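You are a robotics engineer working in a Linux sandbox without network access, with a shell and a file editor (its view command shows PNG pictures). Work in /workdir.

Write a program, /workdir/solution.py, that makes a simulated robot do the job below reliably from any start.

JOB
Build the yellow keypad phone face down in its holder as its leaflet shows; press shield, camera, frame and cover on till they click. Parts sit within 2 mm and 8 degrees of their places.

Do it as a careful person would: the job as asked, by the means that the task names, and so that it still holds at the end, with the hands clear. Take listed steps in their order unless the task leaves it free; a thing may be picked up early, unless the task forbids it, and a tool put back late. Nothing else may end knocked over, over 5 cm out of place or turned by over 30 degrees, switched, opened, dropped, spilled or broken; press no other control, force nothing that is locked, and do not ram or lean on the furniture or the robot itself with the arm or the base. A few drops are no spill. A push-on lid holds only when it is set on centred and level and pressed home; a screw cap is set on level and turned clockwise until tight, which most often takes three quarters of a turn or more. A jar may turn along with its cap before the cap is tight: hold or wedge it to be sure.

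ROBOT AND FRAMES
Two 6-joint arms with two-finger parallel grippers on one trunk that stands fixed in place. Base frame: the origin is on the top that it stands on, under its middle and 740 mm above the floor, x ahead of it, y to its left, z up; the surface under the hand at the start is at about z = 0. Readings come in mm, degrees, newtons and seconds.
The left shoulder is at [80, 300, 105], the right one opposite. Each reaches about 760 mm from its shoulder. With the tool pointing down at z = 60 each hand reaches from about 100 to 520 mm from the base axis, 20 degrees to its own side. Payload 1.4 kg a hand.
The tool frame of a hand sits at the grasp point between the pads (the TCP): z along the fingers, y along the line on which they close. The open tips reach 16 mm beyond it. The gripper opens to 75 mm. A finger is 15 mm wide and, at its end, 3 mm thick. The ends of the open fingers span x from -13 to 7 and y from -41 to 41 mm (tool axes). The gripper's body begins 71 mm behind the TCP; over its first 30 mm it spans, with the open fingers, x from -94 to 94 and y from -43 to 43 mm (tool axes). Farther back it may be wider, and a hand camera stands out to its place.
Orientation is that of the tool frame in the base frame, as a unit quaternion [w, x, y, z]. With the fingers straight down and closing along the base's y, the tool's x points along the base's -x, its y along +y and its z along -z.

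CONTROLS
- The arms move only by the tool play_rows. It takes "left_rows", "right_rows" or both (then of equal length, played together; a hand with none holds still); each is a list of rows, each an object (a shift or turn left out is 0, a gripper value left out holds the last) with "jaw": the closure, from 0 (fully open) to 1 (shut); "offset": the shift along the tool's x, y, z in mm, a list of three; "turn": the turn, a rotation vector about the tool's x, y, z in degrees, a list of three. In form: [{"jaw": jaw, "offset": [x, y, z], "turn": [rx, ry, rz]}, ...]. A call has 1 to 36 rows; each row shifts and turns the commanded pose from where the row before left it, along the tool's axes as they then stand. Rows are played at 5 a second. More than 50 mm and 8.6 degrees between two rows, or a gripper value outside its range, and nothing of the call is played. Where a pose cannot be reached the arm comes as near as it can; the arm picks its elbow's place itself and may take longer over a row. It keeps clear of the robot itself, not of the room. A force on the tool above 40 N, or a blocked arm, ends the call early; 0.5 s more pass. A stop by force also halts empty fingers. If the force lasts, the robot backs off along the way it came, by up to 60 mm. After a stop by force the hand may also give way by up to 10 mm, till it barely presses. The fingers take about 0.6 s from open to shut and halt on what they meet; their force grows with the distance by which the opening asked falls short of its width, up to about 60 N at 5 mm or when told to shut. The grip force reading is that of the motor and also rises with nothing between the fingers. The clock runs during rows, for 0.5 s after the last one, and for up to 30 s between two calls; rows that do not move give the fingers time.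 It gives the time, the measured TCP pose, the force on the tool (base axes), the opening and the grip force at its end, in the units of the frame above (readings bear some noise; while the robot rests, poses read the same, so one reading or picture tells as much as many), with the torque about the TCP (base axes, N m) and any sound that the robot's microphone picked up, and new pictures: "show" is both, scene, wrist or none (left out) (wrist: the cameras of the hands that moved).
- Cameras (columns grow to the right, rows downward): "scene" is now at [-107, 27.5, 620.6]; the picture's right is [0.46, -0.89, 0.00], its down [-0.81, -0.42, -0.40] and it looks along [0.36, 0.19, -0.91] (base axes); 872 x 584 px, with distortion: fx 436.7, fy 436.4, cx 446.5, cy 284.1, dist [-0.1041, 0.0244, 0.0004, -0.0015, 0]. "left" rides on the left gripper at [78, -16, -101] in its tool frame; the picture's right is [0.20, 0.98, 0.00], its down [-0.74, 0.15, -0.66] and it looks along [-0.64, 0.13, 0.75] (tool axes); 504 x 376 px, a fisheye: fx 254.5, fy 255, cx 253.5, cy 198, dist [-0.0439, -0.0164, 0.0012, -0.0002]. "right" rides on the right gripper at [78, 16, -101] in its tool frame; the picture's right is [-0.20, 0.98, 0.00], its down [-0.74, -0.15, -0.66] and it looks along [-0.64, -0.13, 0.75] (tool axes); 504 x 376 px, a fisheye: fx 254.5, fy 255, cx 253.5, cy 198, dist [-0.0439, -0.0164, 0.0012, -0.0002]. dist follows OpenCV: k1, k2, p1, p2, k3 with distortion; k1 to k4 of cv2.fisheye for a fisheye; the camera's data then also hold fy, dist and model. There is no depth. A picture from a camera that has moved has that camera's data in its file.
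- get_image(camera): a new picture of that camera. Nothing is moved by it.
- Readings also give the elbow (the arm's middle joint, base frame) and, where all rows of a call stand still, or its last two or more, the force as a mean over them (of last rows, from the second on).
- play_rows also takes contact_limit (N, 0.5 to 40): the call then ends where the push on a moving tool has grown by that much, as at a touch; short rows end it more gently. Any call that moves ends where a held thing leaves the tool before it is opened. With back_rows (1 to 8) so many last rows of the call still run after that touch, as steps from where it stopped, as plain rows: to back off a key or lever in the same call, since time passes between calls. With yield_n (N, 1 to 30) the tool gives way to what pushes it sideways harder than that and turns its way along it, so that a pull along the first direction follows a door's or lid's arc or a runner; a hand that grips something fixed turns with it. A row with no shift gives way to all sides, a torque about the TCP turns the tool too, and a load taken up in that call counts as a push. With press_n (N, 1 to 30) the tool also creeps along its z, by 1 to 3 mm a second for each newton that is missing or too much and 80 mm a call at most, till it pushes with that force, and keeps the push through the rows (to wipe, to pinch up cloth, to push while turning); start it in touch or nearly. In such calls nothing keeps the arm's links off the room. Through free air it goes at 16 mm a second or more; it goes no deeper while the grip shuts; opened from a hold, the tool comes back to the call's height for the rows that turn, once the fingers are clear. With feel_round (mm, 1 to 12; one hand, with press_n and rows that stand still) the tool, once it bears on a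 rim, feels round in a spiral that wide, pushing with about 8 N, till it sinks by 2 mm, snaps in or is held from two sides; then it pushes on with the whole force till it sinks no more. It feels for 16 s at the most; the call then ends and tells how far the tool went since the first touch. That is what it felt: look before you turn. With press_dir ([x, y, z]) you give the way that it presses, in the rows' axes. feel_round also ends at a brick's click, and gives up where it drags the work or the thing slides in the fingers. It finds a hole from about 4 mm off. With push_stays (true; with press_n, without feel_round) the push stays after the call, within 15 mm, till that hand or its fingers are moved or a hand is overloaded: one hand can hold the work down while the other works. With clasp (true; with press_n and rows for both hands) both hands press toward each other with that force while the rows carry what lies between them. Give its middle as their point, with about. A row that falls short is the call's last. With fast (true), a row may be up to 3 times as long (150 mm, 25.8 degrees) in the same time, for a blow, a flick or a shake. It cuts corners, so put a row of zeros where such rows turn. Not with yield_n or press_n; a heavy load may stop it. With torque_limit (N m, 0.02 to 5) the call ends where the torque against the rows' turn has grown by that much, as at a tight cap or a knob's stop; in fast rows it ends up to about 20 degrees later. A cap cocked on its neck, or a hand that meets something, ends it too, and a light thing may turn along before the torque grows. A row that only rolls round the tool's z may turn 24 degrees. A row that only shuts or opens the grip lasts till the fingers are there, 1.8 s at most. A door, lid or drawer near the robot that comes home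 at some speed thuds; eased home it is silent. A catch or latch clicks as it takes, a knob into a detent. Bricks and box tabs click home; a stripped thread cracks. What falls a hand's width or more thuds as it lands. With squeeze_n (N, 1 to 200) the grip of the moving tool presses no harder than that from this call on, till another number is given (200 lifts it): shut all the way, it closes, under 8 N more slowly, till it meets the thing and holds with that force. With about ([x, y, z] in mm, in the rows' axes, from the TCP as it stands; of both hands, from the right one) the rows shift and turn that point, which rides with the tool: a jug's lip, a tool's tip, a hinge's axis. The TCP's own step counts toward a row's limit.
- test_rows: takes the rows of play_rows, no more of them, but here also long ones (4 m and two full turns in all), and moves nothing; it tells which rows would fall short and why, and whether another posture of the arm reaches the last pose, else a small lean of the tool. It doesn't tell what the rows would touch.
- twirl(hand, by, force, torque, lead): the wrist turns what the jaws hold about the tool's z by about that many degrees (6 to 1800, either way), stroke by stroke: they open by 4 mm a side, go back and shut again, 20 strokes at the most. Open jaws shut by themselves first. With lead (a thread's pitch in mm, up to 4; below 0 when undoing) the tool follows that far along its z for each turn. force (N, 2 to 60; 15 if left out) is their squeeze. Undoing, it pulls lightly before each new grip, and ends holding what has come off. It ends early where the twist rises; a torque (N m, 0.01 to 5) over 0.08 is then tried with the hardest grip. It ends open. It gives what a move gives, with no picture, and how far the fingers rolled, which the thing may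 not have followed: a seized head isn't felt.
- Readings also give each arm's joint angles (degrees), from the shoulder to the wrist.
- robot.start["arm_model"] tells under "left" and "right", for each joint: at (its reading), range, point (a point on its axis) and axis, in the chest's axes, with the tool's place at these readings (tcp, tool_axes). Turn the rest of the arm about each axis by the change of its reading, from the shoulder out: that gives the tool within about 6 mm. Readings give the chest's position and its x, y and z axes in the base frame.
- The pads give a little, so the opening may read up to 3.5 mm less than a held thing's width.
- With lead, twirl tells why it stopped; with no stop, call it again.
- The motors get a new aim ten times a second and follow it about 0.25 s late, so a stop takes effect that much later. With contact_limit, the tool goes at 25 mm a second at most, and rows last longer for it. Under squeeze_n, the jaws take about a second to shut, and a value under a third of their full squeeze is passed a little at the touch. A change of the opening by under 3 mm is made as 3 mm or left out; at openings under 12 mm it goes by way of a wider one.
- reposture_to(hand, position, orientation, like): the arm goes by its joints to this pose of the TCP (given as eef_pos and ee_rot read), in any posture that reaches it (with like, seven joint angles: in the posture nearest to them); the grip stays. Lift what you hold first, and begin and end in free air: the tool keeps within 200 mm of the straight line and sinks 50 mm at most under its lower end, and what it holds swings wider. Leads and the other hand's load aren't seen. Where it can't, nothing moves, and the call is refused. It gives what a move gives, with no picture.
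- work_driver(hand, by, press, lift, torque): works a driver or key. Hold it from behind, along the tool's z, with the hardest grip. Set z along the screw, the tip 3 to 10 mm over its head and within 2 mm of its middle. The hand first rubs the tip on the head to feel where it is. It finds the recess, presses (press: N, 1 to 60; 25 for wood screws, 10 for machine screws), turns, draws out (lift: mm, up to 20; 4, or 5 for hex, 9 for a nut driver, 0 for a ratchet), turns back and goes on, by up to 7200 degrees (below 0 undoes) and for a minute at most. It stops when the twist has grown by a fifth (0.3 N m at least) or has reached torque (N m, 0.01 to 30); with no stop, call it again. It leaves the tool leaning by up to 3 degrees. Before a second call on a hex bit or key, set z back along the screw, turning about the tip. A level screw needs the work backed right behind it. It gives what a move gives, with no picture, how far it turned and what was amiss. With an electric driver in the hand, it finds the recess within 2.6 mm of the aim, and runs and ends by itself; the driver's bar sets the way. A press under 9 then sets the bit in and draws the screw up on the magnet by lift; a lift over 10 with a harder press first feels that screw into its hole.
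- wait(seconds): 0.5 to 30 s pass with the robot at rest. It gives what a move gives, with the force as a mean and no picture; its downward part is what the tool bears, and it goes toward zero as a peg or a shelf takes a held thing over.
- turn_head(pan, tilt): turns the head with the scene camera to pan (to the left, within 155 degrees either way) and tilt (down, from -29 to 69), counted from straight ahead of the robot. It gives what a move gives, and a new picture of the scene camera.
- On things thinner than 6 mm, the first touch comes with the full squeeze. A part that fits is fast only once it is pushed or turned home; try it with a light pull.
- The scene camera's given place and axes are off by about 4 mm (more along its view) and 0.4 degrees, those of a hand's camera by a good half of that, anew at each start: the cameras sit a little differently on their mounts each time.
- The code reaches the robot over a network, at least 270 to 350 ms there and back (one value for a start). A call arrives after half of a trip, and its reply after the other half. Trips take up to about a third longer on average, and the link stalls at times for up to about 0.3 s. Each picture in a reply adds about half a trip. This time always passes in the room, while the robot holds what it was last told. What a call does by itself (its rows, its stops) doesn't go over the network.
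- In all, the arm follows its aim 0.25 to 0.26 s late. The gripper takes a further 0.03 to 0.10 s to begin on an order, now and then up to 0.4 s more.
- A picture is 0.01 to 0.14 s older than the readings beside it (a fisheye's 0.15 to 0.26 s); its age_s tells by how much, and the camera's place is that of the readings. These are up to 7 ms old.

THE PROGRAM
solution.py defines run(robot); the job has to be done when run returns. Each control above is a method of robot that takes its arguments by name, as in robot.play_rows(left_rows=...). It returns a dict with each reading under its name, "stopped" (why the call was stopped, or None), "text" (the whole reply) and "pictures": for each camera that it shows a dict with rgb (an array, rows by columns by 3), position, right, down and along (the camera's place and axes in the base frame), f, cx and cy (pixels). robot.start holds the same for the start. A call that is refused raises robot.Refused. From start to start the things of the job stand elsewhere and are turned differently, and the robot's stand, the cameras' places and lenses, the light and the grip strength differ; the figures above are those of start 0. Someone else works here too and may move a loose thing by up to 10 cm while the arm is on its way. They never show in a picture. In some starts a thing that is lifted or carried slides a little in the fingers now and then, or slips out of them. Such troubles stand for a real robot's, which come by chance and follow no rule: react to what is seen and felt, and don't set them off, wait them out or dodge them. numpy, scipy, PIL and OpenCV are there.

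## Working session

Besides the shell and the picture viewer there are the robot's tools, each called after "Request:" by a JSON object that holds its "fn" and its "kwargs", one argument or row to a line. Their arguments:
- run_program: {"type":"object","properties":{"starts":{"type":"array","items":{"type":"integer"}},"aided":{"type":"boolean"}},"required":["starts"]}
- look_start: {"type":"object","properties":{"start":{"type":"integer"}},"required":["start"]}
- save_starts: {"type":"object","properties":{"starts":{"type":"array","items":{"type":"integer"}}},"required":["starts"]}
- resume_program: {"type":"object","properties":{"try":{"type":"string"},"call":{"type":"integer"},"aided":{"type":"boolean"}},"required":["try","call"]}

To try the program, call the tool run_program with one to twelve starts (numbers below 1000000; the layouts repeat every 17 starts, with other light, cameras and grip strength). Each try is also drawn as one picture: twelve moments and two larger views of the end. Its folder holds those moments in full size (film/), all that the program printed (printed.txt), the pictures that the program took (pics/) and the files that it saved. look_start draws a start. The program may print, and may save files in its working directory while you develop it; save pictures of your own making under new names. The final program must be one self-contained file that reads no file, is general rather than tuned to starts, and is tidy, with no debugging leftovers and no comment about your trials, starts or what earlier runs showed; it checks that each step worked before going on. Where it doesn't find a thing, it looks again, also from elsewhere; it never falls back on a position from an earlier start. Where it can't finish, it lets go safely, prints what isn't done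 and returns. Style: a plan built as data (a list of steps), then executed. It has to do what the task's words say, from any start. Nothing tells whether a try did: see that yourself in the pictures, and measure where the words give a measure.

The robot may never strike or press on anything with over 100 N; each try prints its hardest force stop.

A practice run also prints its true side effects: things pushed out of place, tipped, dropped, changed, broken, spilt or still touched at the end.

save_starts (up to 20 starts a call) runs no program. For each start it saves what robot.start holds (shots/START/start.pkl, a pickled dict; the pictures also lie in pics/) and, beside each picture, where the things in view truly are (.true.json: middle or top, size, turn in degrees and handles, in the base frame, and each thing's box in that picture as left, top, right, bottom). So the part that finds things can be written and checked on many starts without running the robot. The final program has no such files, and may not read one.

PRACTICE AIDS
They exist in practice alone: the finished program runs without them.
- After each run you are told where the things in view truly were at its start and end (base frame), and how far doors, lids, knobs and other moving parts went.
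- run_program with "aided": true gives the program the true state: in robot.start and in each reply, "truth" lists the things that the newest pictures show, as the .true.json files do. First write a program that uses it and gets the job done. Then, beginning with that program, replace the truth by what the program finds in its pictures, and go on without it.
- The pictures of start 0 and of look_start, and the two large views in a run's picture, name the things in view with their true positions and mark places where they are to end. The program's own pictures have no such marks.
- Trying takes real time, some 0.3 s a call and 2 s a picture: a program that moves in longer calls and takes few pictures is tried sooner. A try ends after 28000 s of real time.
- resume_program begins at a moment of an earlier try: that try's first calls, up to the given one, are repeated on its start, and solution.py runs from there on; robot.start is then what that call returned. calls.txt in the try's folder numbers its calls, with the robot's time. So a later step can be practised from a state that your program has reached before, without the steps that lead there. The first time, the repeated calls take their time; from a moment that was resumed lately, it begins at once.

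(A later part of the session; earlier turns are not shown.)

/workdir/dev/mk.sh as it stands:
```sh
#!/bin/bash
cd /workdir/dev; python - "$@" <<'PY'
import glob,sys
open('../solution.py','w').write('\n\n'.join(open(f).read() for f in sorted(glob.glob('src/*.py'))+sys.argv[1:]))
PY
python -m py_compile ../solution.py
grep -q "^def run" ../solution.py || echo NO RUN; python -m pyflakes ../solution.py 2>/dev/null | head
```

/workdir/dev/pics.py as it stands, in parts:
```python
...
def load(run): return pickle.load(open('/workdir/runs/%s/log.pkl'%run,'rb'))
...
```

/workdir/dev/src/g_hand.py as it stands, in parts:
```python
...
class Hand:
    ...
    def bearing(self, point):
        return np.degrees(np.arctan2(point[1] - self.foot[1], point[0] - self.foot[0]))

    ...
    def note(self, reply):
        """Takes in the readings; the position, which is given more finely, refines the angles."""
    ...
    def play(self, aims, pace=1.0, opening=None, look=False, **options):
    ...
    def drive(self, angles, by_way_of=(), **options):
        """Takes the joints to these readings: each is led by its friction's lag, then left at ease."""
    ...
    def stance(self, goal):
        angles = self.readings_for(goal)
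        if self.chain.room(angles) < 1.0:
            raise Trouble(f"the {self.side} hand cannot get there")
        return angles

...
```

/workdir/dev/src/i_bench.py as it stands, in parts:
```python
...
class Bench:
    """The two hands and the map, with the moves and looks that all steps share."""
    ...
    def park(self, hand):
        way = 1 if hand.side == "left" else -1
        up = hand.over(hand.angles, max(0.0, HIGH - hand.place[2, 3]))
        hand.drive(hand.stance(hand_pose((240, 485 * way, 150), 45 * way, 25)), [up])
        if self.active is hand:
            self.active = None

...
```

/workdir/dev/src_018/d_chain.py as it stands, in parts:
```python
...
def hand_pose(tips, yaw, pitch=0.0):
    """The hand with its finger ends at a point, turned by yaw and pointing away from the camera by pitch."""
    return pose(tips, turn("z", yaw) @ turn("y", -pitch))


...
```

View /workdir/tmp/a.png

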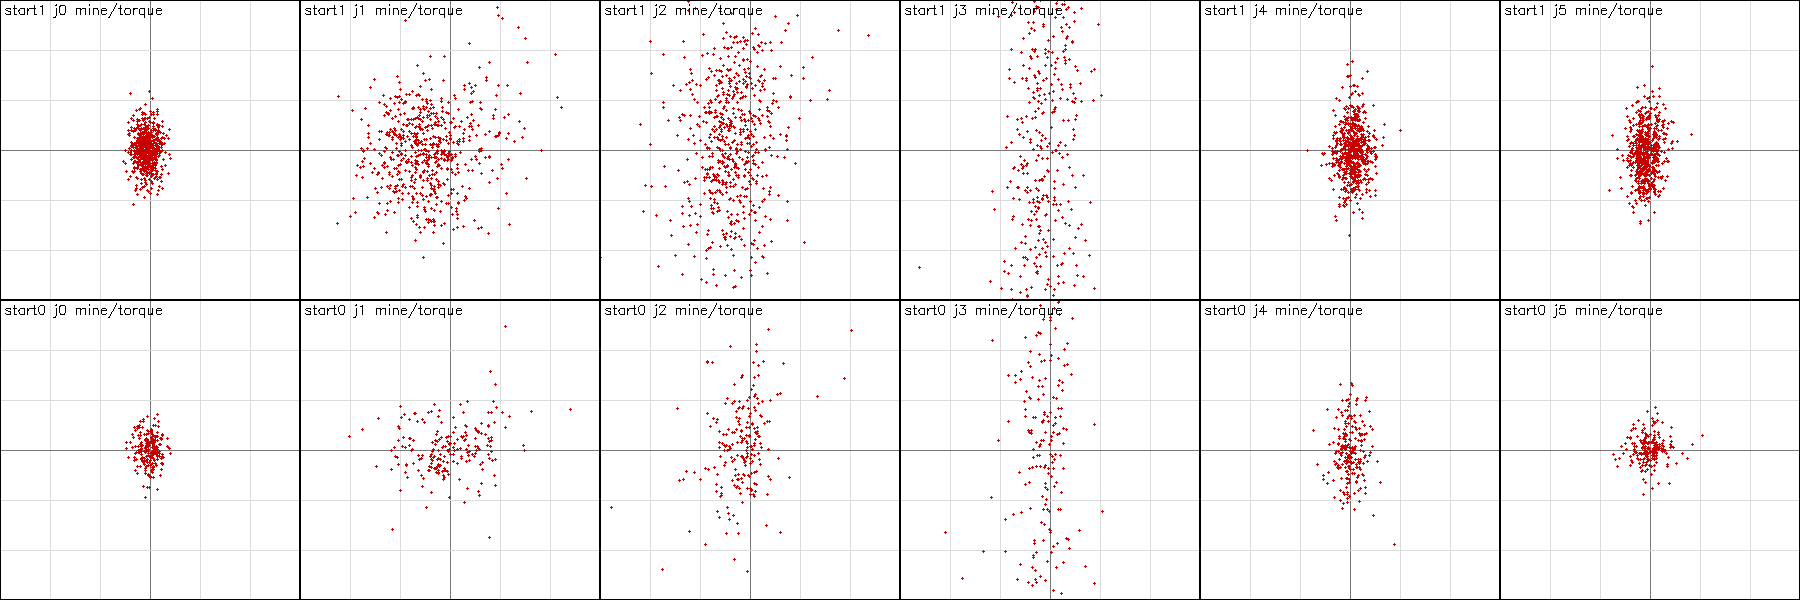

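```bash
cd /workdir/dev; cat > x_fr.py <<'E'
def experiment(robot):
    B=Bench(robot); h=B.hands[1]; B.park(B.hands[0]); R=[]
    def go(tag,aims):
        h.play(aims); R.append((tag,np.array(aims),h.angles.copy(),h.reply['right_eef_pos'],h.reply['right_joint angles']))
    for p in((379,-12,120),):
        h.drive(h.stance(hand_pose(p,h.bearing(np.array(p)),0))); c=h.angles.copy()
        for _ in range(10): go('zero',[c]*2)
        for j in(2,3,1):
            k=0.2 if j==1 else 0.12
            for n in list(range(1,13))+list(range(11,-13,-1))+list(range(-11,1)): go('ramp%d'%j,[c+np.eye(6)[j]*n*k]*2)
        c=h.angles.copy()
        for n in range(24): go('pulse',[c+np.eye(6)[3]*0.7*(-1)**n]*3+[c])
        for n in range(12): go('zero',[c]*2)
    pickle.dump(R,open('fr.pkl','wb'))
E
./mk.sh x_dev.py x_fr.py
```

```text
(no output)
```

Request:
{"fn": "run_program", "kwargs": {
  "starts": [1],
  "aided": true
}}

```text
start 1: the program ran to its end; ended at 4 s after 1 calls; force stops 0; side effects: none; picture: runs/021_start1/film.png
truly, at the start (base frame, mm): front shell middle [387.0, 94.0, 18.0], turned -84.0 degrees; rubber keypad middle [184.0, -143.0, 16.0], turned -94.0 degrees; display module middle [455.0, -30.0, 6.0], turned -140.0 degrees; blue earpiece middle [156.0, -218.0, 15.0], turned -94.0 degrees; circuit board middle [378.0, 179.0, 15.0], turned -84.0 degrees; torch lamp middle [347.0, -212.0, 8.0], turned -12.0 degrees; vibration motor middle [306.0, -228.0, 16.0], turned -94.0 degrees; ringer speaker middle [346.0, -231.0, 15.0], turned -94.0 degrees; sim card middle [384.0, -233.0, 13.0], turned -94.0 degrees; green battery middle [351.0, -154.0, 16.0], turned -94.0 degrees; shield can middle [230.0, 27.0, 2.0],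 turned 141.0 degrees; square camera middle [231.0, -223.0, 15.0], turned -94.0 degrees; inner frame middle [369.0, 265.0, 18.0], turned -84.0 degrees; battery cover middle [361.0, 351.0, 17.0], turned -84.0 degrees; zoom lens middle [330.0, -372.0, 48.0], turned -90.0 degrees; housing rack middle [374.0, 222.0, 7.0], turned -84.0 degrees
truly, at the end (base frame, mm): front shell middle [387.0, 94.0, 18.0], turned -84.0 degrees; rubber keypad middle [184.0, -143.0, 16.0], turned -94.0 degrees; display module middle [455.0, -30.0, 6.0], turned -140.0 degrees; blue earpiece middle [156.0, -218.0, 15.0], turned -94.0 degrees; circuit board middle [378.0, 179.0, 15.0], turned -84.0 degrees; torch lamp middle [347.0, -212.0, 8.0], turned -12.0 degrees; vibration motor middle [306.0, -228.0, 16.0], turned -94.0 degrees; ringer speaker middle [346.0, -231.0, 15.0], turned -94.0 degrees; sim card middle [384.0, -233.0, 13.0], turned -94.0 degrees; green battery middle [351.0, -154.0, 16.0], turned -94.0 degrees; shield can middle [230.0, 27.0, 2.0], turned 141.0 degrees; square camera middle [231.0, -223.0, 15.0], turned -94.0 degrees; inner frame middle [369.0, 265.0, 18.0], turned -84.0 degrees; battery cover middle [361.0, 351.0, 17.0], turned -84.0 degrees; zoom lens middle [330.0, -372.0, 48.0], turned -90.0 degrees; clamp nut middle [315.0, -305.0, 12.0], turned -90.0 degrees
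Traceback (most recent call last):
  File "solution.py", line 2035, in run
    try: experiment(robot)
         ~~~~~~~~~~^^^^^^^
  File "solution.py", line 2045, in experiment
    h.drive(h.stance(hand_pose(p,h.bearing(np.array(p)),0))); c=h.angles.copy()
            ~~~~~~~~^^^^^^^^^^^^^^^^^^^^^^^^^^^^^^^^^^^^^^^
  File "solution.py", line 995, in stance
    raise Trouble(f"the {self.side} hand cannot get there")
<run_path>.Trouble: the right hand cannot get there
```

```bash
cd /workdir/dev; python - <<'E'
import pickle,numpy as np,glob
np.set_printoptions(linewidth=200,suppress=True,precision=2)
R=pickle.load(open(sorted(glob.glob('../runs/*/fr.pkl'))[-1],'rb')); c=R[0][1][0]
for t in('zero','ramp2','ramp3','ramp1','pulse'):
    E=[r for r in R if r[0]==t]; j=int(t[-1]) if t[-1].isdigit() else 3
    print(t); print(' cmd',np.array([r[1][0][j]-c[j] for r in E]))
    for k in(1,2,3): print(' j%d '%k,np.array([r[2][k]-c[k] for r in E]))
E
```

```text
Traceback (most recent call last):
  File "<stdin>", line 3, in <module>
IndexError: list index out of range
```

```bash
cd /workdir/dev; sed -i 's/(379,-12,120)/(379,-12,55)/' x_fr.py; ./mk.sh x_dev.py x_fr.py; cat > fr.py <<'E'
import pickle,numpy as np,glob
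np.set_printoptions(linewidth=400,suppress=True,precision=2)
R=pickle.load(open(sorted(glob.glob('../runs/*/fr.pkl'))[-1],'rb')); c=R[0][1][0]
for t in('zero','ramp2','ramp3','ramp1','pulse'):
    E=[r for r in R if r[0]==t]; j=int(t[-1]) if t[-1].isdigit() else 3
    f=lambda v:' '.join('%4d'%round(100*x) for x in v)
    print(t); print(' cmd',f([r[1][0][j]-c[j] for r in E]))
    for k in(1,2,3): print(' j%d '%k,f([r[2][k]-c[k] for r in E]))
E
```

```text
(no output)
```

Request:
{"fn": "run_program", "kwargs": {
  "starts": [1],
  "aided": true
}}

```text
start 1: the program ran to its end; ended at 254 s after 192 calls; force stops 0; side effects: none; picture: runs/022_start1/film.png
truly, at the start (base frame, mm): front shell middle [387.0, 94.0, 18.0], turned -84.0 degrees; rubber keypad middle [184.0, -143.0, 16.0], turned -94.0 degrees; display module middle [455.0, -30.0, 6.0], turned -140.0 degrees; blue earpiece middle [156.0, -218.0, 15.0], turned -94.0 degrees; circuit board middle [378.0, 179.0, 15.0], turned -84.0 degrees; torch lamp middle [347.0, -212.0, 8.0], turned -12.0 degrees; vibration motor middle [306.0, -228.0, 16.0], turned -94.0 degrees; ringer speaker middle [346.0, -231.0, 15.0], turned -94.0 degrees; sim card middle [384.0, -233.0, 13.0], turned -94.0 degrees; green battery middle [351.0, -154.0, 16.0], turned -94.0 degrees; shield can middle [230.0, 27.0, 2.0], turned 141.0 degrees; square camera middle [231.0, -223.0, 15.0], turned -94.0 degrees; inner frame middle [369.0, 265.0, 18.0], turned -84.0 degrees; battery cover middle [361.0, 351.0, 17.0], turned -84.0 degrees; zoom lens middle [330.0, -372.0, 48.0], turned -90.0 degrees; housing rack middle [374.0, 222.0, 7.0], turned -84.0 degrees
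truly, at the end (base frame, mm): front shell middle [387.0, 94.0, 18.0], turned -84.0 degrees; rubber keypad middle [184.0, -143.0, 16.0], turned -94.0 degrees; display module middle [455.0, -30.0, 6.0], turned -140.0 degrees; blue earpiece middle [156.0, -218.0, 15.0], turned -94.0 degrees; circuit board middle [378.0, 179.0, 15.0], turned -84.0 degrees; torch lamp middle [347.0, -212.0, 8.0], turned -12.0 degrees; ringer speaker middle [346.0, -231.0, 15.0], turned -94.0 degrees; sim card middle [384.0, -233.0, 13.0], turned -94.0 degrees; green battery middle [351.0, -154.0, 16.0], turned -94.0 degrees; shield can middle [230.0, 27.0, 2.0], turned 141.0 degrees; square camera middle [231.0, -223.0, 15.0], turned -94.0 degrees; inner frame middle [369.0, 265.0, 18.0], turned -84.0 degrees; battery cover middle [361.0, 351.0, 17.0], turned -84.0 degrees; sim tray packet middle [305.0, 475.0, 14.0], turned -15.0 degrees; small parts rack middle [271.0, -184.0, 7.0], turned -94.0 degrees; keypad phone leaflet middle [608.0, 95.0, 133.0], turned -88.0 degrees
```

```bash
cd /workdir/dev; python fr.py
```

```text
zero
 cmd    0    0    0    0    0    0    0    0    0    0   22   22   22   22   22   22   22   22   22   22   22   22
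 j1    -1   -2   -2   -2   -1   -1   -1   -1   -1   -1  -60  -62  -61  -62  -62  -59  -60  -60  -61  -61  -61  -62
 j2     4    5    5    5    6    6    7    7    7    7   50   50   48   48   48   42   42   42   41   40   40   40
 j3    -6   -5   -5   -5   -5   -5   -3   -3   -3   -3   21   21   19   19   19   22   23   23   23   21   21   21
ramp2
 cmd   12   24   36   48   60   72   84   96  108  120  132  144  132  120  108   96   84   72   60   48   36   24   12    0  -12  -24  -36  -48  -60  -72  -84  -96 -108 -120 -132 -144 -132 -120 -108  -96  -84  -72  -60  -48  -36  -24  -12    0
 j1    -7   -6   -4   -4   -2   -2   -1   -3   -2   -1   -9   -6   -6   -4   -5  -10   -4   -5   -5   -7   -9   -5   -4   -5   -4   -3   -8   -6   -4   -3   -2    2    1    3    0    1    4    4    4    4    2    0    1    4    4    2    5    4
 j2    85   86   86  113  109  106  107  129  131  206  177  174  174  178  185  175  157  155  154  105   62   10    6   10    9    6    7  -45  -75  -59  -62 -136 -136 -115 -106 -141 -147 -147  -84  -76  -76  -56  -54   38   38   -7  -10  -13
 j3   -21  -30  -42  -46  -10  -13  -13  -19  -17  -45   13   17   17  -20  -13  -10  -21  -13  -14   -2    7    4    8   13   12    7   12    8   -3    4    9   18   19    9   10   18   15   15  -11    8    8  -11   -8  -38  -38   26   25   21
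ramp3
 cmd   12   24   36   48   60   72   84   96  108  120  132  144  132  120  108   96   84   72   60   48   36   24   12    0  -12  -24  -36  -48  -60  -72  -84  -96 -108 -120 -132 -144 -132 -120 -108  -96  -84  -72  -60  -48  -36  -24  -12    0
 j1     5    0    3    2    0    5    3    2    3    3    0   -4   -4   -1    0    1    0    2    1    2    3   -5   -5   -4   -5   -2   -1    4   -6   -3    0    0   -4    0    1   -1   -1   -2    2    2    2    4    2    2    2    5   -2   -1
 j2   -14   29   26   30   33   77   74   74   73   76   78   58   57  -11  -10  -20  -21   21   22   15   13   85   85   56   56   48   48  -10  -43  -42  -23  -23  -47  -51   -6   -3   -3   -3  -11   54   50   55   54   54   54   86   76   79
 j3    19   19   20   13   18   50   48   68   66   89   85  121  119  138  139  139  139   69   77   80   76   -3   -3   -2   -2  -11  -12    4  -20  -20  -54  -54  -46  -41 -101 -105 -105 -105 -105  -92  -97 -102  -92  -92  -92  -51  -64  -31
ramp1
 cmd   20   40   60   80  100  120  140  160  180  200  220  240  220  200  180  160  140  120  100   80   60   40   20    0  -20  -40  -60  -80 -100 -120 -140 -160 -180 -200 -220 -240 -220 -200 -180 -160 -140 -120 -100  -80  -60  -40  -20    0
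 j1     1    1   19   23   25   49   54   99   98  116  122  124  146  146  148  150  146  143  142  137  137  141   99   97   95   70   66   60   26    7  -27  -28  -72  -94 -100 -115 -140 -137 -138 -135 -136 -138 -134 -135 -132 -134  -67  -67
 j2    67   63   -6   -7   78   57   45   16   10   10   17   76   45   28   29   22   26   31   33 -126  -53  -56   26   29   -4   -4  -51  -45  -51  -54  -34  -32  -20  -10   -5  -12   20   26   30   58   57   46   37  118   97  100   -7  -12
 j3   -37  -52   23   25  -29    7    8   26   22   23    2  -20  -13    0   10   13   17  -14    6   65   28   40  -15   -9   18   12   32   41   32   37   20   33   11    2   21   21    0   19  -14    1  -10   11    9  -29  -32  -37   35   22
pulse
 cmd   92  -48   92  -48   92  -48   92  -48   92  -48   92  -48   92  -48   92  -48   92  -48   92  -48   92  -48   92  -48
 j1   -69  -64  -66  -66  -54  -69  -66  -63  -69  -65  -68  -66  -66  -73  -66  -70  -68  -65  -46  -43  -52  -59  -57  -62
 j2   -56   48   44   58  -86   17   56   58   22   38   44   56   47   47   39   27  -16   33 -123   77    9  -19   36   50
 j3    58    0   16  -19  105   34   19    0  -14  -28   18  -41   30   28   -6    6   59    4   81   -2   61   51   60   21
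```

```bash
cd /workdir/dev; cat > x_fr.py <<'E'
def experiment(robot):
    B=Bench(robot); h=B.hands[1]; B.park(B.hands[0]); R=[]
    def go(tag,rows,**k):
        h.note(robot.play_rows(right_rows=rows,**k)); R.append((tag,h.angles.copy(),h.reply['right_contact_force'],h.reply['right_wrist_torque'],h.reply['text']))
    for p in((379,-12,55),(300,-150,55)):
        h.drive(h.stance(hand_pose(p,h.bearing(np.array(p)),0))); t='%d '%p[0]
        for n in range(8): go(t+'zero',[{},{},{}])
        for n in range(16): go(t+'z.02',[{'offset':[0,0,0.02*(-1)**n]},{},{}])
        for n in range(16): go(t+'z.3',[{'offset':[0,0,0.3*(-1)**n]},{},{}])
        for n in range(16): go(t+'rz.1',[{'turn':[0,0,0.1*(-1)**n]},{},{}])
        for n in range(16): go(t+'z.3 lim',[{'offset':[0,0,0.3*(-1)**n]},{},{}],contact_limit=30)
        for n in range(16): go(t+'z.3x4',[{'offset':[0,0,0.3*(-1)**n]}]*4+[{},{}])
    pickle.dump(R,open('fr.pkl','wb'))
E
./mk.sh x_dev.py x_fr.py; cat > fr.py <<'E'
import pickle,numpy as np,glob
R=pickle.load(open(sorted(glob.glob('../runs/*/fr.pkl'))[-1],'rb'))
f=lambda v,k=100:' '.join('%4d'%round(k*x) for x in v)
for t in dict.fromkeys(r[0] for r in R):
    E=[r for r in R if r[0]==t]; c=[r for r in R if r[0][:3]==t[:3]][0][1]; print(t)
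    for k in(1,2,3): print(' j%d '%k,f([r[1][k]-c[k] for r in E]))
    b=np.radians(c[0]); F=np.array([r[2] for r in E])
    print(' Fr ',f(F[:,0]*np.cos(b)+F[:,1]*np.sin(b),10)); print(' Ft ',f(-F[:,0]*np.sin(b)+F[:,1]*np.cos(b),10)); print(' Fz ',f(F[:,2],10))
print(R[10][4][-300:])
E
```

```text
(no output)
```

Request:
{"fn": "run_program", "kwargs": {
  "starts": [1],
  "aided": true
}}

```text
start 1: the program ran to its end; ended at 283 s after 179 calls; force stops 0; side effects: none; picture: runs/023_start1/film.png
truly, at the start (base frame, mm): front shell middle [387.0, 94.0, 18.0], turned -84.0 degrees; rubber keypad middle [184.0, -143.0, 16.0], turned -94.0 degrees; display module middle [455.0, -30.0, 6.0], turned -140.0 degrees; blue earpiece middle [156.0, -218.0, 15.0], turned -94.0 degrees; circuit board middle [378.0, 179.0, 15.0], turned -84.0 degrees; torch lamp middle [347.0, -212.0, 8.0], turned -12.0 degrees; vibration motor middle [306.0, -228.0, 16.0], turned -94.0 degrees; ringer speaker middle [346.0, -231.0, 15.0], turned -94.0 degrees; sim card middle [384.0, -233.0, 13.0], turned -94.0 degrees; green battery middle [351.0, -154.0, 16.0], turned -94.0 degrees; shield can middle [230.0, 27.0, 2.0], turned 141.0 degrees; square camera middle [231.0, -223.0, 15.0], turned -94.0 degrees; inner frame middle [369.0, 265.0, 18.0], turned -84.0 degrees; battery cover middle [361.0, 351.0, 17.0], turned -84.0 degrees; zoom lens middle [330.0, -372.0, 48.0], turned -90.0 degrees; housing rack middle [374.0, 222.0, 7.0], turned -84.0 degrees
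truly, at the end (base frame, mm): front shell middle [387.0, 94.0, 18.0], turned -84.0 degrees; rubber keypad middle [184.0, -143.0, 16.0], turned -94.0 degrees; display module middle [455.0, -30.0, 6.0], turned -140.0 degrees; blue earpiece middle [156.0, -218.0, 15.0], turned -94.0 degrees; circuit board middle [378.0, 179.0, 15.0], turned -84.0 degrees; torch lamp middle [347.0, -212.0, 8.0], turned -12.0 degrees; vibration motor middle [306.0, -228.0, 16.0], turned -94.0 degrees; ringer speaker middle [346.0, -231.0, 15.0], turned -94.0 degrees; sim card middle [384.0, -233.0, 13.0], turned -94.0 degrees; green battery middle [351.0, -154.0, 16.0], turned -94.0 degrees; shield can middle [230.0, 27.0, 2.0], turned 141.0 degrees; square camera middle [231.0, -223.0, 15.0], turned -94.0 degrees; inner frame middle [369.0, 265.0, 18.0], turned -84.0 degrees; battery cover middle [361.0, 351.0, 17.0], turned -84.0 degrees; small parts rack middle [271.0, -184.0, 7.0], turned -94.0 degrees; clamp nut middle [315.0, -305.0, 12.0], turned -90.0 degrees
```

```bash
cd /workdir/dev; python fr.py
```

```text
379 zero
 j1     0    0    0    0    0    0   -1   -1
 j2     0    1    1    1    1    1    1    1
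 j3     0    1    1    1    1    1    2    2
 Fr    17   17   16   19   11   10    8   21
 Ft    -5    4    3   -7    9  -10    5    3
 Fz     1    3   10    9    7    5    8    0
379 z.02
 j1    -1    0   -3   -3   -3   -3   -3   -3   -3   -3   -3   -3   -3   -3   -3   -3
 j2     2    2    8    8    8    9    9    9    9    9    9    9    9    9    9   10
 j3     3    3   -1   -1   -1    0    0    0    0    0    1    1    1    1    1    3
 Fr    19   12   10   20    7   18    6    8   14    1    7   16    8   13    1   12
 Ft    -2   10    2   -5   -5   -1    8    5   -1    2   -5    0    0   -1    1    6
 Fz     0    3    7    4    8    6   -2    4   -1   -3   -2   -3   -1    5    8    8
379 z.3
 j1    -2   -2   -2   -2   -2   -2   -2   -5   -5   -6   -1   -1   -1   -1   -1   -1
 j2     9    9    9    9    9    9    9   15   14   14   32   31   31   30   31   31
 j3     1    1    1    1    1    1    1   10    9    9   -6   -8   -8  -10   -9   -9
 Fr    -2    0    5    5    7    0  -15  -14  -24  -20    6   -4   -3   31   19   34
 Ft     7    4   -6    5    9   -3    1    7    4   -2   -2   -3   -2    0    7   -5
 Fz    -8    5    2    4    3    0   -1   -5   -8   -4    0  -16   -3   13   10    3
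379 rz.1
 j1    -3   -3   -5   -5   -8   -8   -7   -7   -7   -7   -8   -9   -9   -9   -8   -9
 j2    34   34   41   41   45   45   43   43   43   44   45   44   44   45   41   45
 j3   -10  -10  -13  -13   -6   -6   -8   -8   -8   -7    5   -6   -5   -4    0   -4
 Fr    36   16   30   28    4    6   21   25   25   19  -25   16   23   12    7    1
 Ft     9   -2    4   -5   -3   -4    4   -2    5    7    0    1  -11    1   -3   -1
 Fz    -2   14    7    2    4   -5   14   12    8    3  -13    7    6    5    1    7
379 z.3 lim
 j1   -10  -10  -10  -10  -10  -11  -11  -11  -11  -11  -11  -11  -12  -12  -12  -12
 j2    45   45   45   45   44   43   43   43   43   43   43   43   43   43   43   43
 j3    -3   -3   -3   -3   -5   -5   -5   -5   -5   -5   -5   -5   -5   -5   -4   -4
 Fr   -10   -5   -4   -5   -8   -9   -2   -6   -3    6    1    4    2    2   -2   10
 Ft    -6    5    2    2    0   -3   -7   -8   -4    2    6   -2   -3   -2    2   -5
 Fz    -3  -10   -6    3   -2    0   -5   -2  -14    7    3    4   -1    2    2   15
379 z.3x4
 j1   -10  -10  -10  -11  -11  -11   -9  -10  -10  -15  -16  -19  -16  -16  -15  -15
 j2    41   41   43   43   43   45   86   86   86   54   53   74   66   57   53   54
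 j3    -9   -9   -6   -6  -15  -13  -23  -21  -21   -8   -9  -25  -25  -14  -22  -19
 Fr    11   15  -11    2   16   21   16   10   18  -10   -1  -22  -36  -38    3   -6
 Ft     6   -3   -1   -3   -2   -2   -3   -1    0   -4    1    4    0    0    5    1
 Fz     7    5   -1    3    8   12   -1    5    3   -7  -11  -10  -16  -13   -3   -2
300 zero
 j1     0    0   -4   -4   -4   -4   -7   -8
 j2     0    0    4    4    6    6    9   10
 j3     0    1   -2   -2    0    0   -3   -1
 Fr    30   23   25   24   29   27   32   26
 Ft    -9   -3    3    6    2   -8    7    8
 Fz     5    2   -1   -2    4    6    7   -4
300 z.02
 j1    -8   -9   -9   -9   -9  -12  -16  -16  -17  -17  -18  -18  -18  -18  -20  -20
 j2    10   11   12   12   12   15   19   19   19   19   20   20   20   20   20   20
 j3    -1    0    0    0    1   -2   -5   -5   -3   -3   -2   -2   -1   -1    0    0
 Fr    21   19   19   25   14    7   16   22   14   13   14   19   14   20   17   23
 Ft     3    7    1    4    5   -1    3    4   -2    5    1   -6   -8    4   -2    3
 Fz     8    2    7   -2    2    2    1    9    5   -2    4   -3    0    5   -2   -6
300 z.3
 j1   -19  -23  -20  -22  -25  -25  -27  -28  -28  -29  -29  -26  -29  -29  -29  -30
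 j2    22   22   21   21   23   23   23   22   22   21   21   18   20   20   20   19
 j3     1    4    1    2   -2   -2    0   -1   -1    0    0    5   -1   -1   -1    0
 Fr    14    6    6   11    1   17    4    7    7   17   15    1    9    1    4    4
 Ft     2    2   15    8   -3    0    9    3    2   -2    4    4    7    2    0    0
 Fz     8  -10   -2   -1   -9   -1    1   -1   -1   -2   -5   -7    4    9   -4    5
300 rz.1
 j1   -30  -30  -29  -30  -30  -32  -29  -33  -37  -36  -38  -38  -38  -38  -38  -39
 j2    19   19   16   15   14   16   12   14   17   17   16   16   15   15   15   15
 j3     0   -1    5    5    5    8   11    8    3    3    4    4    3    3    3    4
 Fr     4    5    0   -2   -3    2   -5    8    0   -4    7   10    4    5   18   15
 Ft     3   -3    4   -1    4   -7    3    4   -4   -2    2    6    8   -2   -1    9
 Fz    -5   -5   -6   -3   -7  -16   -8   -8    2  -10    4   -3   11    3   -4   -7
300 z.3 lim
 j1   -37  -40  -40  -40  -39  -41  -41  -41  -40  -40  -40  -40  -41  -41  -41  -44
 j2    14   16   16   16   15   15   15   15   13   13   13   13   12   12   12   15
 j3     2    5    5    5    3    5    5    5    3    3    3    3    3    3    3    0
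 Fr    -2    7    7   16    2    4    1    9    9    1    2    0   10   12   12    5
 Ft    -6   -1  -10    2   -5    0    5    1  -15   -1    7   -4    6    0   -3   -5
 Fz     0   -1   -5   -3    4    4    1    5   -1    4    5   -4   -5    3    3  -14
300 z.3x4
 j1   -45  -45  -49  -48  -47  -49  -47  -47  -48  -48  -49  -50  -52  -50  -50  -48
 j2    16   16   21   19   19   17   17   17   20   19   19   17   20   14   16   10
 j3     1    1  -10   -3  -13   -4   -6   -6  -12   -2  -12   -3   -9    5   -4    8
 Fr    11    7   12    7    7    0    5   12   10    5    9   -4   -1   -5   -7    2
 Ft    -3    3   -3   -3   -4    4    5   -2   11    5   -6   -3    6   -5    7   -7
 Fz     0   -5    0   -5   -3   -2    0   -1    5    3    5   -5    3   -2  -13  -11
_force: 0.1
right_joint angles: [42.0, 51.2, 0.0, 42.7, 86.2, 89.2, -0.1]
right_elbow: [228.0, -148.9, 271.0]
right joints allow a turn about the tool's z of: [120.0, -120.0]
chest position: [0.1, 0.1, 105.0]
chest axes: [[1.0, 0.0, 0.0], [0.0, 1.0, 0.0], [0.0, 0.0, 1.0]]
head pan, tilt: [5.1, 50.8]
```

```bash
cd /workdir/dev; wc -l src/*.py; cat mk.sh; cat src/0_head.py src/a_geom.py
```

```text
    15 src/0_head.py
    75 src/a_geom.py
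    63 src/b_shape.py
   287 src/c_vision.py
    65 src/d_chain.py
   225 src/e_things.py
    93 src/f_map.py
   215 src/g_hand.py
   118 src/h_sight.py
   133 src/i_bench.py
   183 src/j_find.py
   131 src/k_moves.py
   162 src/l_parts.py
   200 src/m_job.py
  1965 total
#!/bin/bash
cd /workdir/dev; python - "$@" <<'PY'
import glob,sys
open('../solution.py','w').write('\n\n'.join(open(f).read() for f in sorted(glob.glob('src/*.py'))+sys.argv[1:]))
PY
python -m py_compile ../solution.py
grep -q "^def run" ../solution.py || echo NO RUN; python -m pyflakes ../solution.py 2>/dev/null | head
"""Builds the yellow keypad phone face down in its holder, in the order of its leaflet.

Drawn models of the parts are aligned with the cameras' pictures. A Kalman filter holds the poses of all
things together with the errors of the arms' readings, so each look also calibrates the arm that took it.
Lengths are in mm, angles in degrees and forces in N.
"""
import copy
import functools
import itertools
from collections import Counter, deque
from dataclasses import dataclass

import cv2
import numpy as np
from scipy.spatial.transform import Rotation
# ---------------------------------------------------------------- geometry


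def turn(axis, degrees):
    """Rotation matrix about a named axis or a unit vector."""
    vector = np.eye(3)["xyz".index(axis)] if isinstance(axis, str) else np.asarray(axis, float)
    return cv2.Rodrigues(vector * np.radians(degrees))[0]


def rotvec(rotation):
    """Rotation vector in degrees."""
    return Rotation.from_matrix(rotation).as_rotvec(degrees=True)


def pose(position=(0, 0, 0), rotation=None):
    matrix = np.eye(4)
    matrix[:3, 3] = position
    if rotation is not None:
        matrix[:3, :3] = rotation
    return matrix


def flat(x, y, z, yaw=0.0):
    """A level pose."""
    return pose((x, y, z), turn("z", yaw))


def raised(place, rise):
    return pose((0, 0, rise)) @ place


def inv(matrix):
    return pose(-matrix[:3, :3].T @ matrix[:3, 3], matrix[:3, :3].T)


def carry(matrix, points):
    return np.asarray(points, float) @ matrix[:3, :3].T + matrix[:3, 3]


def nudge(step):
    """The pose of a small step: shift in mm, then rotation vector in degrees."""
    return pose(step[:3], turn(step[3:], 1.0))


def step_of(matrix):
    return np.r_[matrix[:3, 3], rotvec(matrix[:3, :3])]


def yaw_of(matrix):
    return np.degrees(np.arctan2(matrix[1, 0] - matrix[0, 1], matrix[0, 0] + matrix[1, 1]))


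def tilt_of(matrix):
    return np.degrees(np.arccos(np.clip(abs(matrix[2, 2]), 0, 1)))


def wrap(degrees, period=360.0):
    return (degrees + period / 2) % period - period / 2


def upright(axes):
    """The rotation nearest to three rounded axes."""
    left, _, right = np.linalg.svd(np.array(axes, float).T)
    return left @ right


def skew(v):
    return np.array([[0, -v[2], v[1]], [v[2], 0, -v[0]], [-v[1], v[0], 0]])


def adjoint(matrix):
    """Turns a small step of a pose's frame into the same step of its parent frame."""
    rotation = matrix[:3, :3]
    lever = skew(matrix[:3, 3]) @ rotation * np.pi / 180
    return np.block([[rotation, lever], [np.zeros((3, 3)), rotation]])
```

```bash
cd /workdir/dev; cat src/g_hand.py src/d_chain.py
```

```text
# ---------------------------------------------------------------- the hands

DRAG = np.array([0.35, 0.65, 0.42, 0.4, 0.5, 0.5])      # friction: how far each joint trails its command
STIFFNESS = np.radians([80, 80, 80, 20, 20, 20])        # N m for a degree
SAG = np.array([0, -0.05, 0.1, 0, 0, 0])
# Errors of an arm's readings: joint offsets, joint gains per 100 degrees, the foot's pose, and what those leave over.
OFFSET, GAIN, FOOT, LOOSE = slice(0, 6), slice(6, 12), slice(12, 18), slice(18, 24)
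LOOSE_DOUBT = np.array([0.5, 0.5, 0.45, 0.15, 0.15, 0.12]) ** 2
ARM_DOUBT = np.diag(np.r_[np.array([0.4, 0.4, 0.5, 2.2, 1.8, 2.2] + [0.5] * 6 + [15, 15, 15, 0.2, 0.3, 0.2]) ** 2, LOOSE_DOUBT])
OPEN = 75.0
SHOULDER, ROLL, FINE_JOINTS = np.eye(6)[1], np.eye(6)[5], [1, 3, 4, 5]


class Trouble(Exception):
    """Something did not go as it should, and may be tried again."""


class Gone(Trouble):
    """A part is not where the map has it."""


class Missed(Trouble):
    """A grasp did not take."""


class Stuck(Exception):
    """A step cannot be done."""


class Hand:
    """One arm with its gripper and camera. Goals are true poses, as far as the map knows them."""

    def __init__(self, robot, world, side):
        self.robot, self.world, self.side, self.camera = robot, world, side, side + " camera"
        self.chain = Chain(robot.start, side)
        self.angles, self.sag, self.drag = self.chain.rest, SAG.copy(), DRAG.copy()
        self.foot, self.holding, self.clicks = self.chain.points[0, :2], None, 0
        self.resume()
        self.slot = world.reserve(side, ARM_DOUBT)
        world.arms[side] = self
        world.state[self.slot][[OFFSET.start + 1, FOOT.start + 4]] = 0.7, -0.9
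        world.measure(None, side, self.chain.home, (1.5, 1.5, 2.5, 50, 50, 50))
        mount = inv(self.chain.home) @ Picture(robot.start["pictures"][side], self.camera).read
        world.put(self.camera, side, mount, doubt_of(1.6, 1.6, 2.2, 0.2, 0.2, 0.2))
        world.put(side + " fingers", side, np.eye(4), np.zeros((6, 6)))
        self.note(robot.start)

    def true_pose(self, angles=None):
        """The hand's pose at these readings, and how it depends on the arm's errors."""
        angles = self.angles if angles is None else angles
        errors, travel = self.world.state[self.slot], (angles - self.chain.rest) / 100
        angles = angles + errors[OFFSET] + errors[GAIN] * travel
        foot = pose(self.chain.points[0])
        place = foot @ nudge(errors[FOOT]) @ inv(foot) @ self.chain.hand(angles) @ nudge(errors[LOOSE])
        slope = self.chain.jacobian(angles)
        return place, np.hstack([slope, slope * travel, adjoint(inv(place) @ foot), np.eye(6)])

    @property
    def place(self):
        return self.true_pose()[0]

    def readings_for(self, goal):
        """The joint readings at which the hand truly has this pose, or None."""
        angles = self.chain.solve(goal)
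        for _ in range(3):
            if angles is not None:
                angles = self.chain.solve(goal @ inv(self.true_pose(angles)[0]) @ self.chain.hand(angles), angles)
        return angles

    def reaches(self, goal):
        return self.chain.room(self.readings_for(goal)) > 2.5

    def permits(self, goal):
        """Whether the robot lets the hand come down to this pose without meeting itself."""
        angles = self.readings_for(goal)
        rows = copy.copy(self).rows([self.over(angles, max(0.0, 110 - goal[2, 3])), angles], pace=4)
        return "every row is in reach" in self.robot.test_rows(**{self.side + "_rows": rows})["text"]

    def bearing(self, point):
        return np.degrees(np.arctan2(point[1] - self.foot[1], point[0] - self.foot[0]))

    def distance(self, point):
        return np.linalg.norm(point[:2] - self.foot)

    def note(self, reply):
        """Takes in the readings; the position, which is given more finely, refines the angles."""
        angles = np.array(reply[self.side + "_joint angles"])[self.chain.joints]
        miss = carry(HAND @ inv(self.chain.hand(angles)), reply[self.side + "_eef_pos"])
        angles = angles + np.linalg.pinv(self.chain.jacobian(angles, inv(HAND))[:3]) @ miss
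        share = 0.7 * np.exp(-np.linalg.norm(angles - self.angles) / 60) if (angles != self.angles).any() else 1.0
        self.world.fade(np.arange(len(self.world.state))[self.slot][LOOSE], share, LOOSE_DOUBT)
        self.reply, self.angles, self.width = reply, angles, reply[self.side + "_width"]
        self.clicks += "snap" in reply.get("text", "")

    def resume(self):
        """Takes the command to be where the arm stands."""
        self.aim = self.angles - self.sag
        self.command = self.chain.hand(self.aim) @ inv(HAND)

    def rows(self, aims, pace):
        """Rows that take the command through these joint angles, with the height changing evenly."""
        rows = []
        for aim in aims:
            start, end = self.chain.hand(self.aim), self.chain.hand(aim)
            way = [self.chain.hand(self.aim + share * (aim - self.aim)) for share in np.linspace(0, 1, 5)]
            legs = 4 * np.array([step_of(inv(one) @ other) for one, other in zip(way, way[1:])])
            count = int(max(np.linalg.norm(legs[:, :3], axis=1).max() / 38, np.linalg.norm(legs[:, 3:], axis=1).max() / 7,
                            np.abs(aim - self.aim).max() / 9) / pace) + 1
            for share in np.arange(1, count + 1) / count:
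                there = self.chain.hand(self.aim + share * (aim - self.aim))
                there[2, 3] = start[2, 3] + share * (end[2, 3] - start[2, 3])
                step = step_of(inv(self.command) @ there @ inv(HAND))
                offset, spin = step[:3].round(1), step[3:].round(2)
                rows.append({"offset": offset.tolist(), "turn": spin.tolist()})
                self.command = self.command @ nudge(np.r_[offset, spin])
            self.aim = aim
        return rows

    def play(self, aims, pace=1.0, opening=None, look=False, **options):
        rows = self.rows(aims, pace)
        if opening is not None:
            rows[0]["jaw"] = float(np.clip(1 - opening / OPEN, 0, 1))
        for first in range(0, len(rows), 36):
            show = {"show": "wrist"} if look and first + 36 >= len(rows) else {}
            self.note(self.robot.play_rows(**{self.side + "_rows": rows[first:first + 36]}, **show, **options))
            if self.reply["stopped"] or any(words in self.reply["text"] for words in ("out of reach", "short", "would meet")):
                self.resume()
                raise Trouble(f"the {self.side} arm stopped short: {self.reply['stopped'] or 'out of reach'}")

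    def drive(self, angles, by_way_of=(), **options):
        """Takes the joints to these readings: each is led by its friction's lag, then left at ease."""
        way = angles - (by_way_of[-1] if len(by_way_of) else self.angles)
        far, moving = np.abs(way) > 1.0, np.abs(way) > 0.03
        edge = angles - self.sag + np.sign(way) * self.drag * moving
        lead_in = [edge - way * min(0.5, 2.0 / np.abs(way).max())] if np.abs(way).max() > 2.5 else []
        self.play([stop - self.sag for stop in by_way_of] + lead_in + [edge] * 3 + [angles - self.sag], **options)
        miss = np.clip(self.angles - angles, -0.8, 0.8) * moving
        self.sag = np.clip(self.sag + miss * np.where(far, 0.5, 0.3), -0.8, 0.8)
        self.drag = np.clip(self.drag + np.where(far, 0.3 * (DRAG - self.drag), -0.3 * miss * np.sign(way)), 0.1, 1.0)

    def slopes(self, angles=None):
        """The hand's pose, and how its x, y, z and yaw in the base frame change with each joint."""
        place, slope = self.true_pose(angles)
        return place, np.vstack([place[:3, :3] @ slope[:3, OFFSET], place[2, :3] @ slope[3:, OFFSET]])

    def shoulder(self, rise, angles=None):
        """The change of the readings by which the shoulder alone raises the hand by so much."""
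        return SHOULDER * rise / self.slopes(angles)[1][2, 1]

    def over(self, angles, rise):
        """The readings at which the hand stands higher by so much: straight up, or else by the shoulder alone."""
        straight = self.readings_for(raised(self.true_pose(angles)[0], rise))
        return straight if self.chain.room(straight) > 2.5 else angles + self.shoulder(rise, angles)

    def stance(self, goal):
        angles = self.readings_for(goal)
        if self.chain.room(angles) < 1.0:
            raise Trouble(f"the {self.side} hand cannot get there")
        return angles

    def rise(self, height, **options):
        self.drive(self.angles + self.shoulder(height), **options)

    def sink(self, depth, **options):
        """Lowers the hand gently by so much, to bear with about 3 N on what it meets there."""
        self.play([self.angles - self.sag + self.shoulder(-depth) + SHOULDER * (DRAG + 0.6)] * 4, pace=0.08, **options)

    def trim(self, goal, within, yaw_within, heights=(-np.inf, np.inf)):
        """Nudges shoulder and wrist toward the goal, unless the hand is near enough. Tells whether it was.

        While the hand is within `heights` of the goal, only the place counts where the shoulder would set it down.
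        """
        angles = self.angles.copy()
        for _ in range(3):
            place, slope = self.slopes(angles)
            error = np.r_[goal[:3, 3] - place[:3, 3], rotvec(goal[:3, :3] @ place[:3, :3].T)[2]]
            angles[FINE_JOINTS] += np.linalg.solve(slope[:, FINE_JOINTS], error)
        change = angles - self.angles
        shifts = np.linalg.norm(slope[:2], axis=0) * np.abs(change)
        level = heights[0] <= self.place[2, 3] - goal[2, 3] <= heights[1]
        wanted = np.array([False, not level, False, shifts[3] > within, shifts[4] > within, abs(change[5]) > yaw_within])
        if wanted.any():
            run_up = [] if level else [self.angles + SHOULDER * (min(change[1], 0) - 2.0)] * 2
            self.drive(self.angles + change * wanted, run_up, look=True)
        return not wanted.any()

    def ease(self):
        """The command that takes the strain off the hand and leaves it where it is."""
        return self.angles - self.sag + SHOULDER * 0.3

    def leaning(self, force):
        """The command with which the hand, where it stands, pushes with this force."""
        torques = self.slopes()[1][:3].T @ force * 180 / np.pi / 1000
        return self.angles - self.sag + torques / STIFFNESS + SHOULDER * DRAG

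    def grip(self, opening, squeeze=200, look=False):
        """Opens or shuts the fingers and waits for them."""
        rows = [{"jaw": float(np.clip(1 - opening / OPEN, 0, 1))}, {}]
        for _ in range(3):
            self.note(self.robot.play_rows(**{self.side + "_rows": rows}, squeeze_n=squeeze, **{"show": "wrist"} if look else {}))
            if abs(self.width - opening) < 3 or self.reply[self.side + "_grasp_force"] > min(squeeze, 20) / 2:
                break

    def picture(self):
        """The picture of the last reply, or else a new one, with the gripper marked as hidden."""
        reply = self.reply if self.side in (self.reply.get("pictures") or {}) else self.robot.get_image(camera=self.side)
        picture = Picture(reply["pictures"][self.side], self.camera)
        hand = self.world.pose(self.side, self.camera)
        picture.hidden |= picture.outline(carry(hand, PALM))
        picture.fingers = np.zeros_like(picture.hidden)
        for side in (-1, 1):
            sections = [np.c_[finger_section(z, self.width, side), np.full(4, z)] for z in FINGER_SECTIONS[:, 0]]
            for pair in zip(sections, sections[1:]):
                picture.fingers |= picture.outline(carry(hand, np.vstack(pair)))
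        return picture
# ---------------------------------------------------------------- kinematics

# The hand's frame lies between the finger ends: z up the fingers, y along their closing, x away from the camera.
HAND = pose((0, 0, 17.8), np.diag([-1.0, 1.0, -1.0]))


def hand_pose(tips, yaw, pitch=0.0):
    """The hand with its finger ends at a point, turned by yaw and pointing away from the camera by pitch."""
    return pose(tips, turn("z", yaw) @ turn("y", -pitch))


class Chain:
    """Forward and inverse kinematics of one arm."""

    def __init__(self, start, side):
        model = start["arm_model"][side]
        chest = pose(start["chest position"], upright(start["chest axes"]))
        self.joints = [index for index, axis in enumerate(model["axis"]) if any(axis)]
        self.rest = np.array(model["at"])[self.joints]
        self.limits = np.array(model["range"])[self.joints]
        self.points = carry(chest, np.array(model["point"])[self.joints])
        axes = np.array(model["axis"])[self.joints] @ chest[:3, :3].T
        self.axes = axes / np.linalg.norm(axes, axis=1, keepdims=True)
        self.home = chest @ pose(model["tcp"], upright(model["tool_axes"])) @ HAND

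    def forward(self, angles):
        """The hand's pose, and each joint's axis and a point on it."""
        link, axes, points = np.eye(4), [], []
        for axis, point, angle in zip(self.axes, self.points, angles - self.rest):
            axes.append(link[:3, :3] @ axis)
            points.append(carry(link, point))
            spin = turn(axis, angle)
            link = link @ pose(point - spin @ point, spin)
        return link @ self.home, np.array(axes), np.array(points)

    def hand(self, angles):
        return self.forward(angles)[0]

    def jacobian(self, angles, frame=np.eye(4)):
        """The small step, in its own axes, that a frame fixed to the hand takes for a degree of each joint."""
        hand, axes, points = self.forward(angles)
        place = hand @ frame
        shifts = np.cross(axes, place[:3, 3] - points) * np.pi / 180
        return np.vstack([(shifts @ place[:3, :3]).T, (axes @ place[:3, :3]).T])

    def solve(self, goal, angles=None):
        """Joint angles for a pose of the hand whatever their limits, or None."""
        if angles is None:
            bearing = np.degrees(np.arctan2(*(goal[:2, 3] - self.points[0, :2])[::-1]))
            swing = (bearing - yaw_of(self.home)) * self.axes[0, 2]
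            roll = wrap(yaw_of(goal) - bearing) * self.axes[-1, 2]
            angles = self.rest + (swing, 0, 20, -20, 0, roll)
        weights = np.array([1, 1, 1, 3, 3, 3])
        for _ in range(25):
            error = step_of(inv(self.hand(angles)) @ goal) * weights
            if np.abs(error).max() < 0.02:
                return angles
            slope = self.jacobian(angles) * weights[:, None]
            change = np.linalg.solve(slope.T @ slope + 0.02 * np.eye(6), slope.T @ error)
            angles = angles + change * min(1, 25 / np.abs(change).max())
        return None

    def room(self, angles):
        """Degrees left to the nearest end of a joint."""
        return -99.0 if angles is None else np.minimum(angles - self.limits[:, 0], self.limits[:, 1] - angles).min()
```

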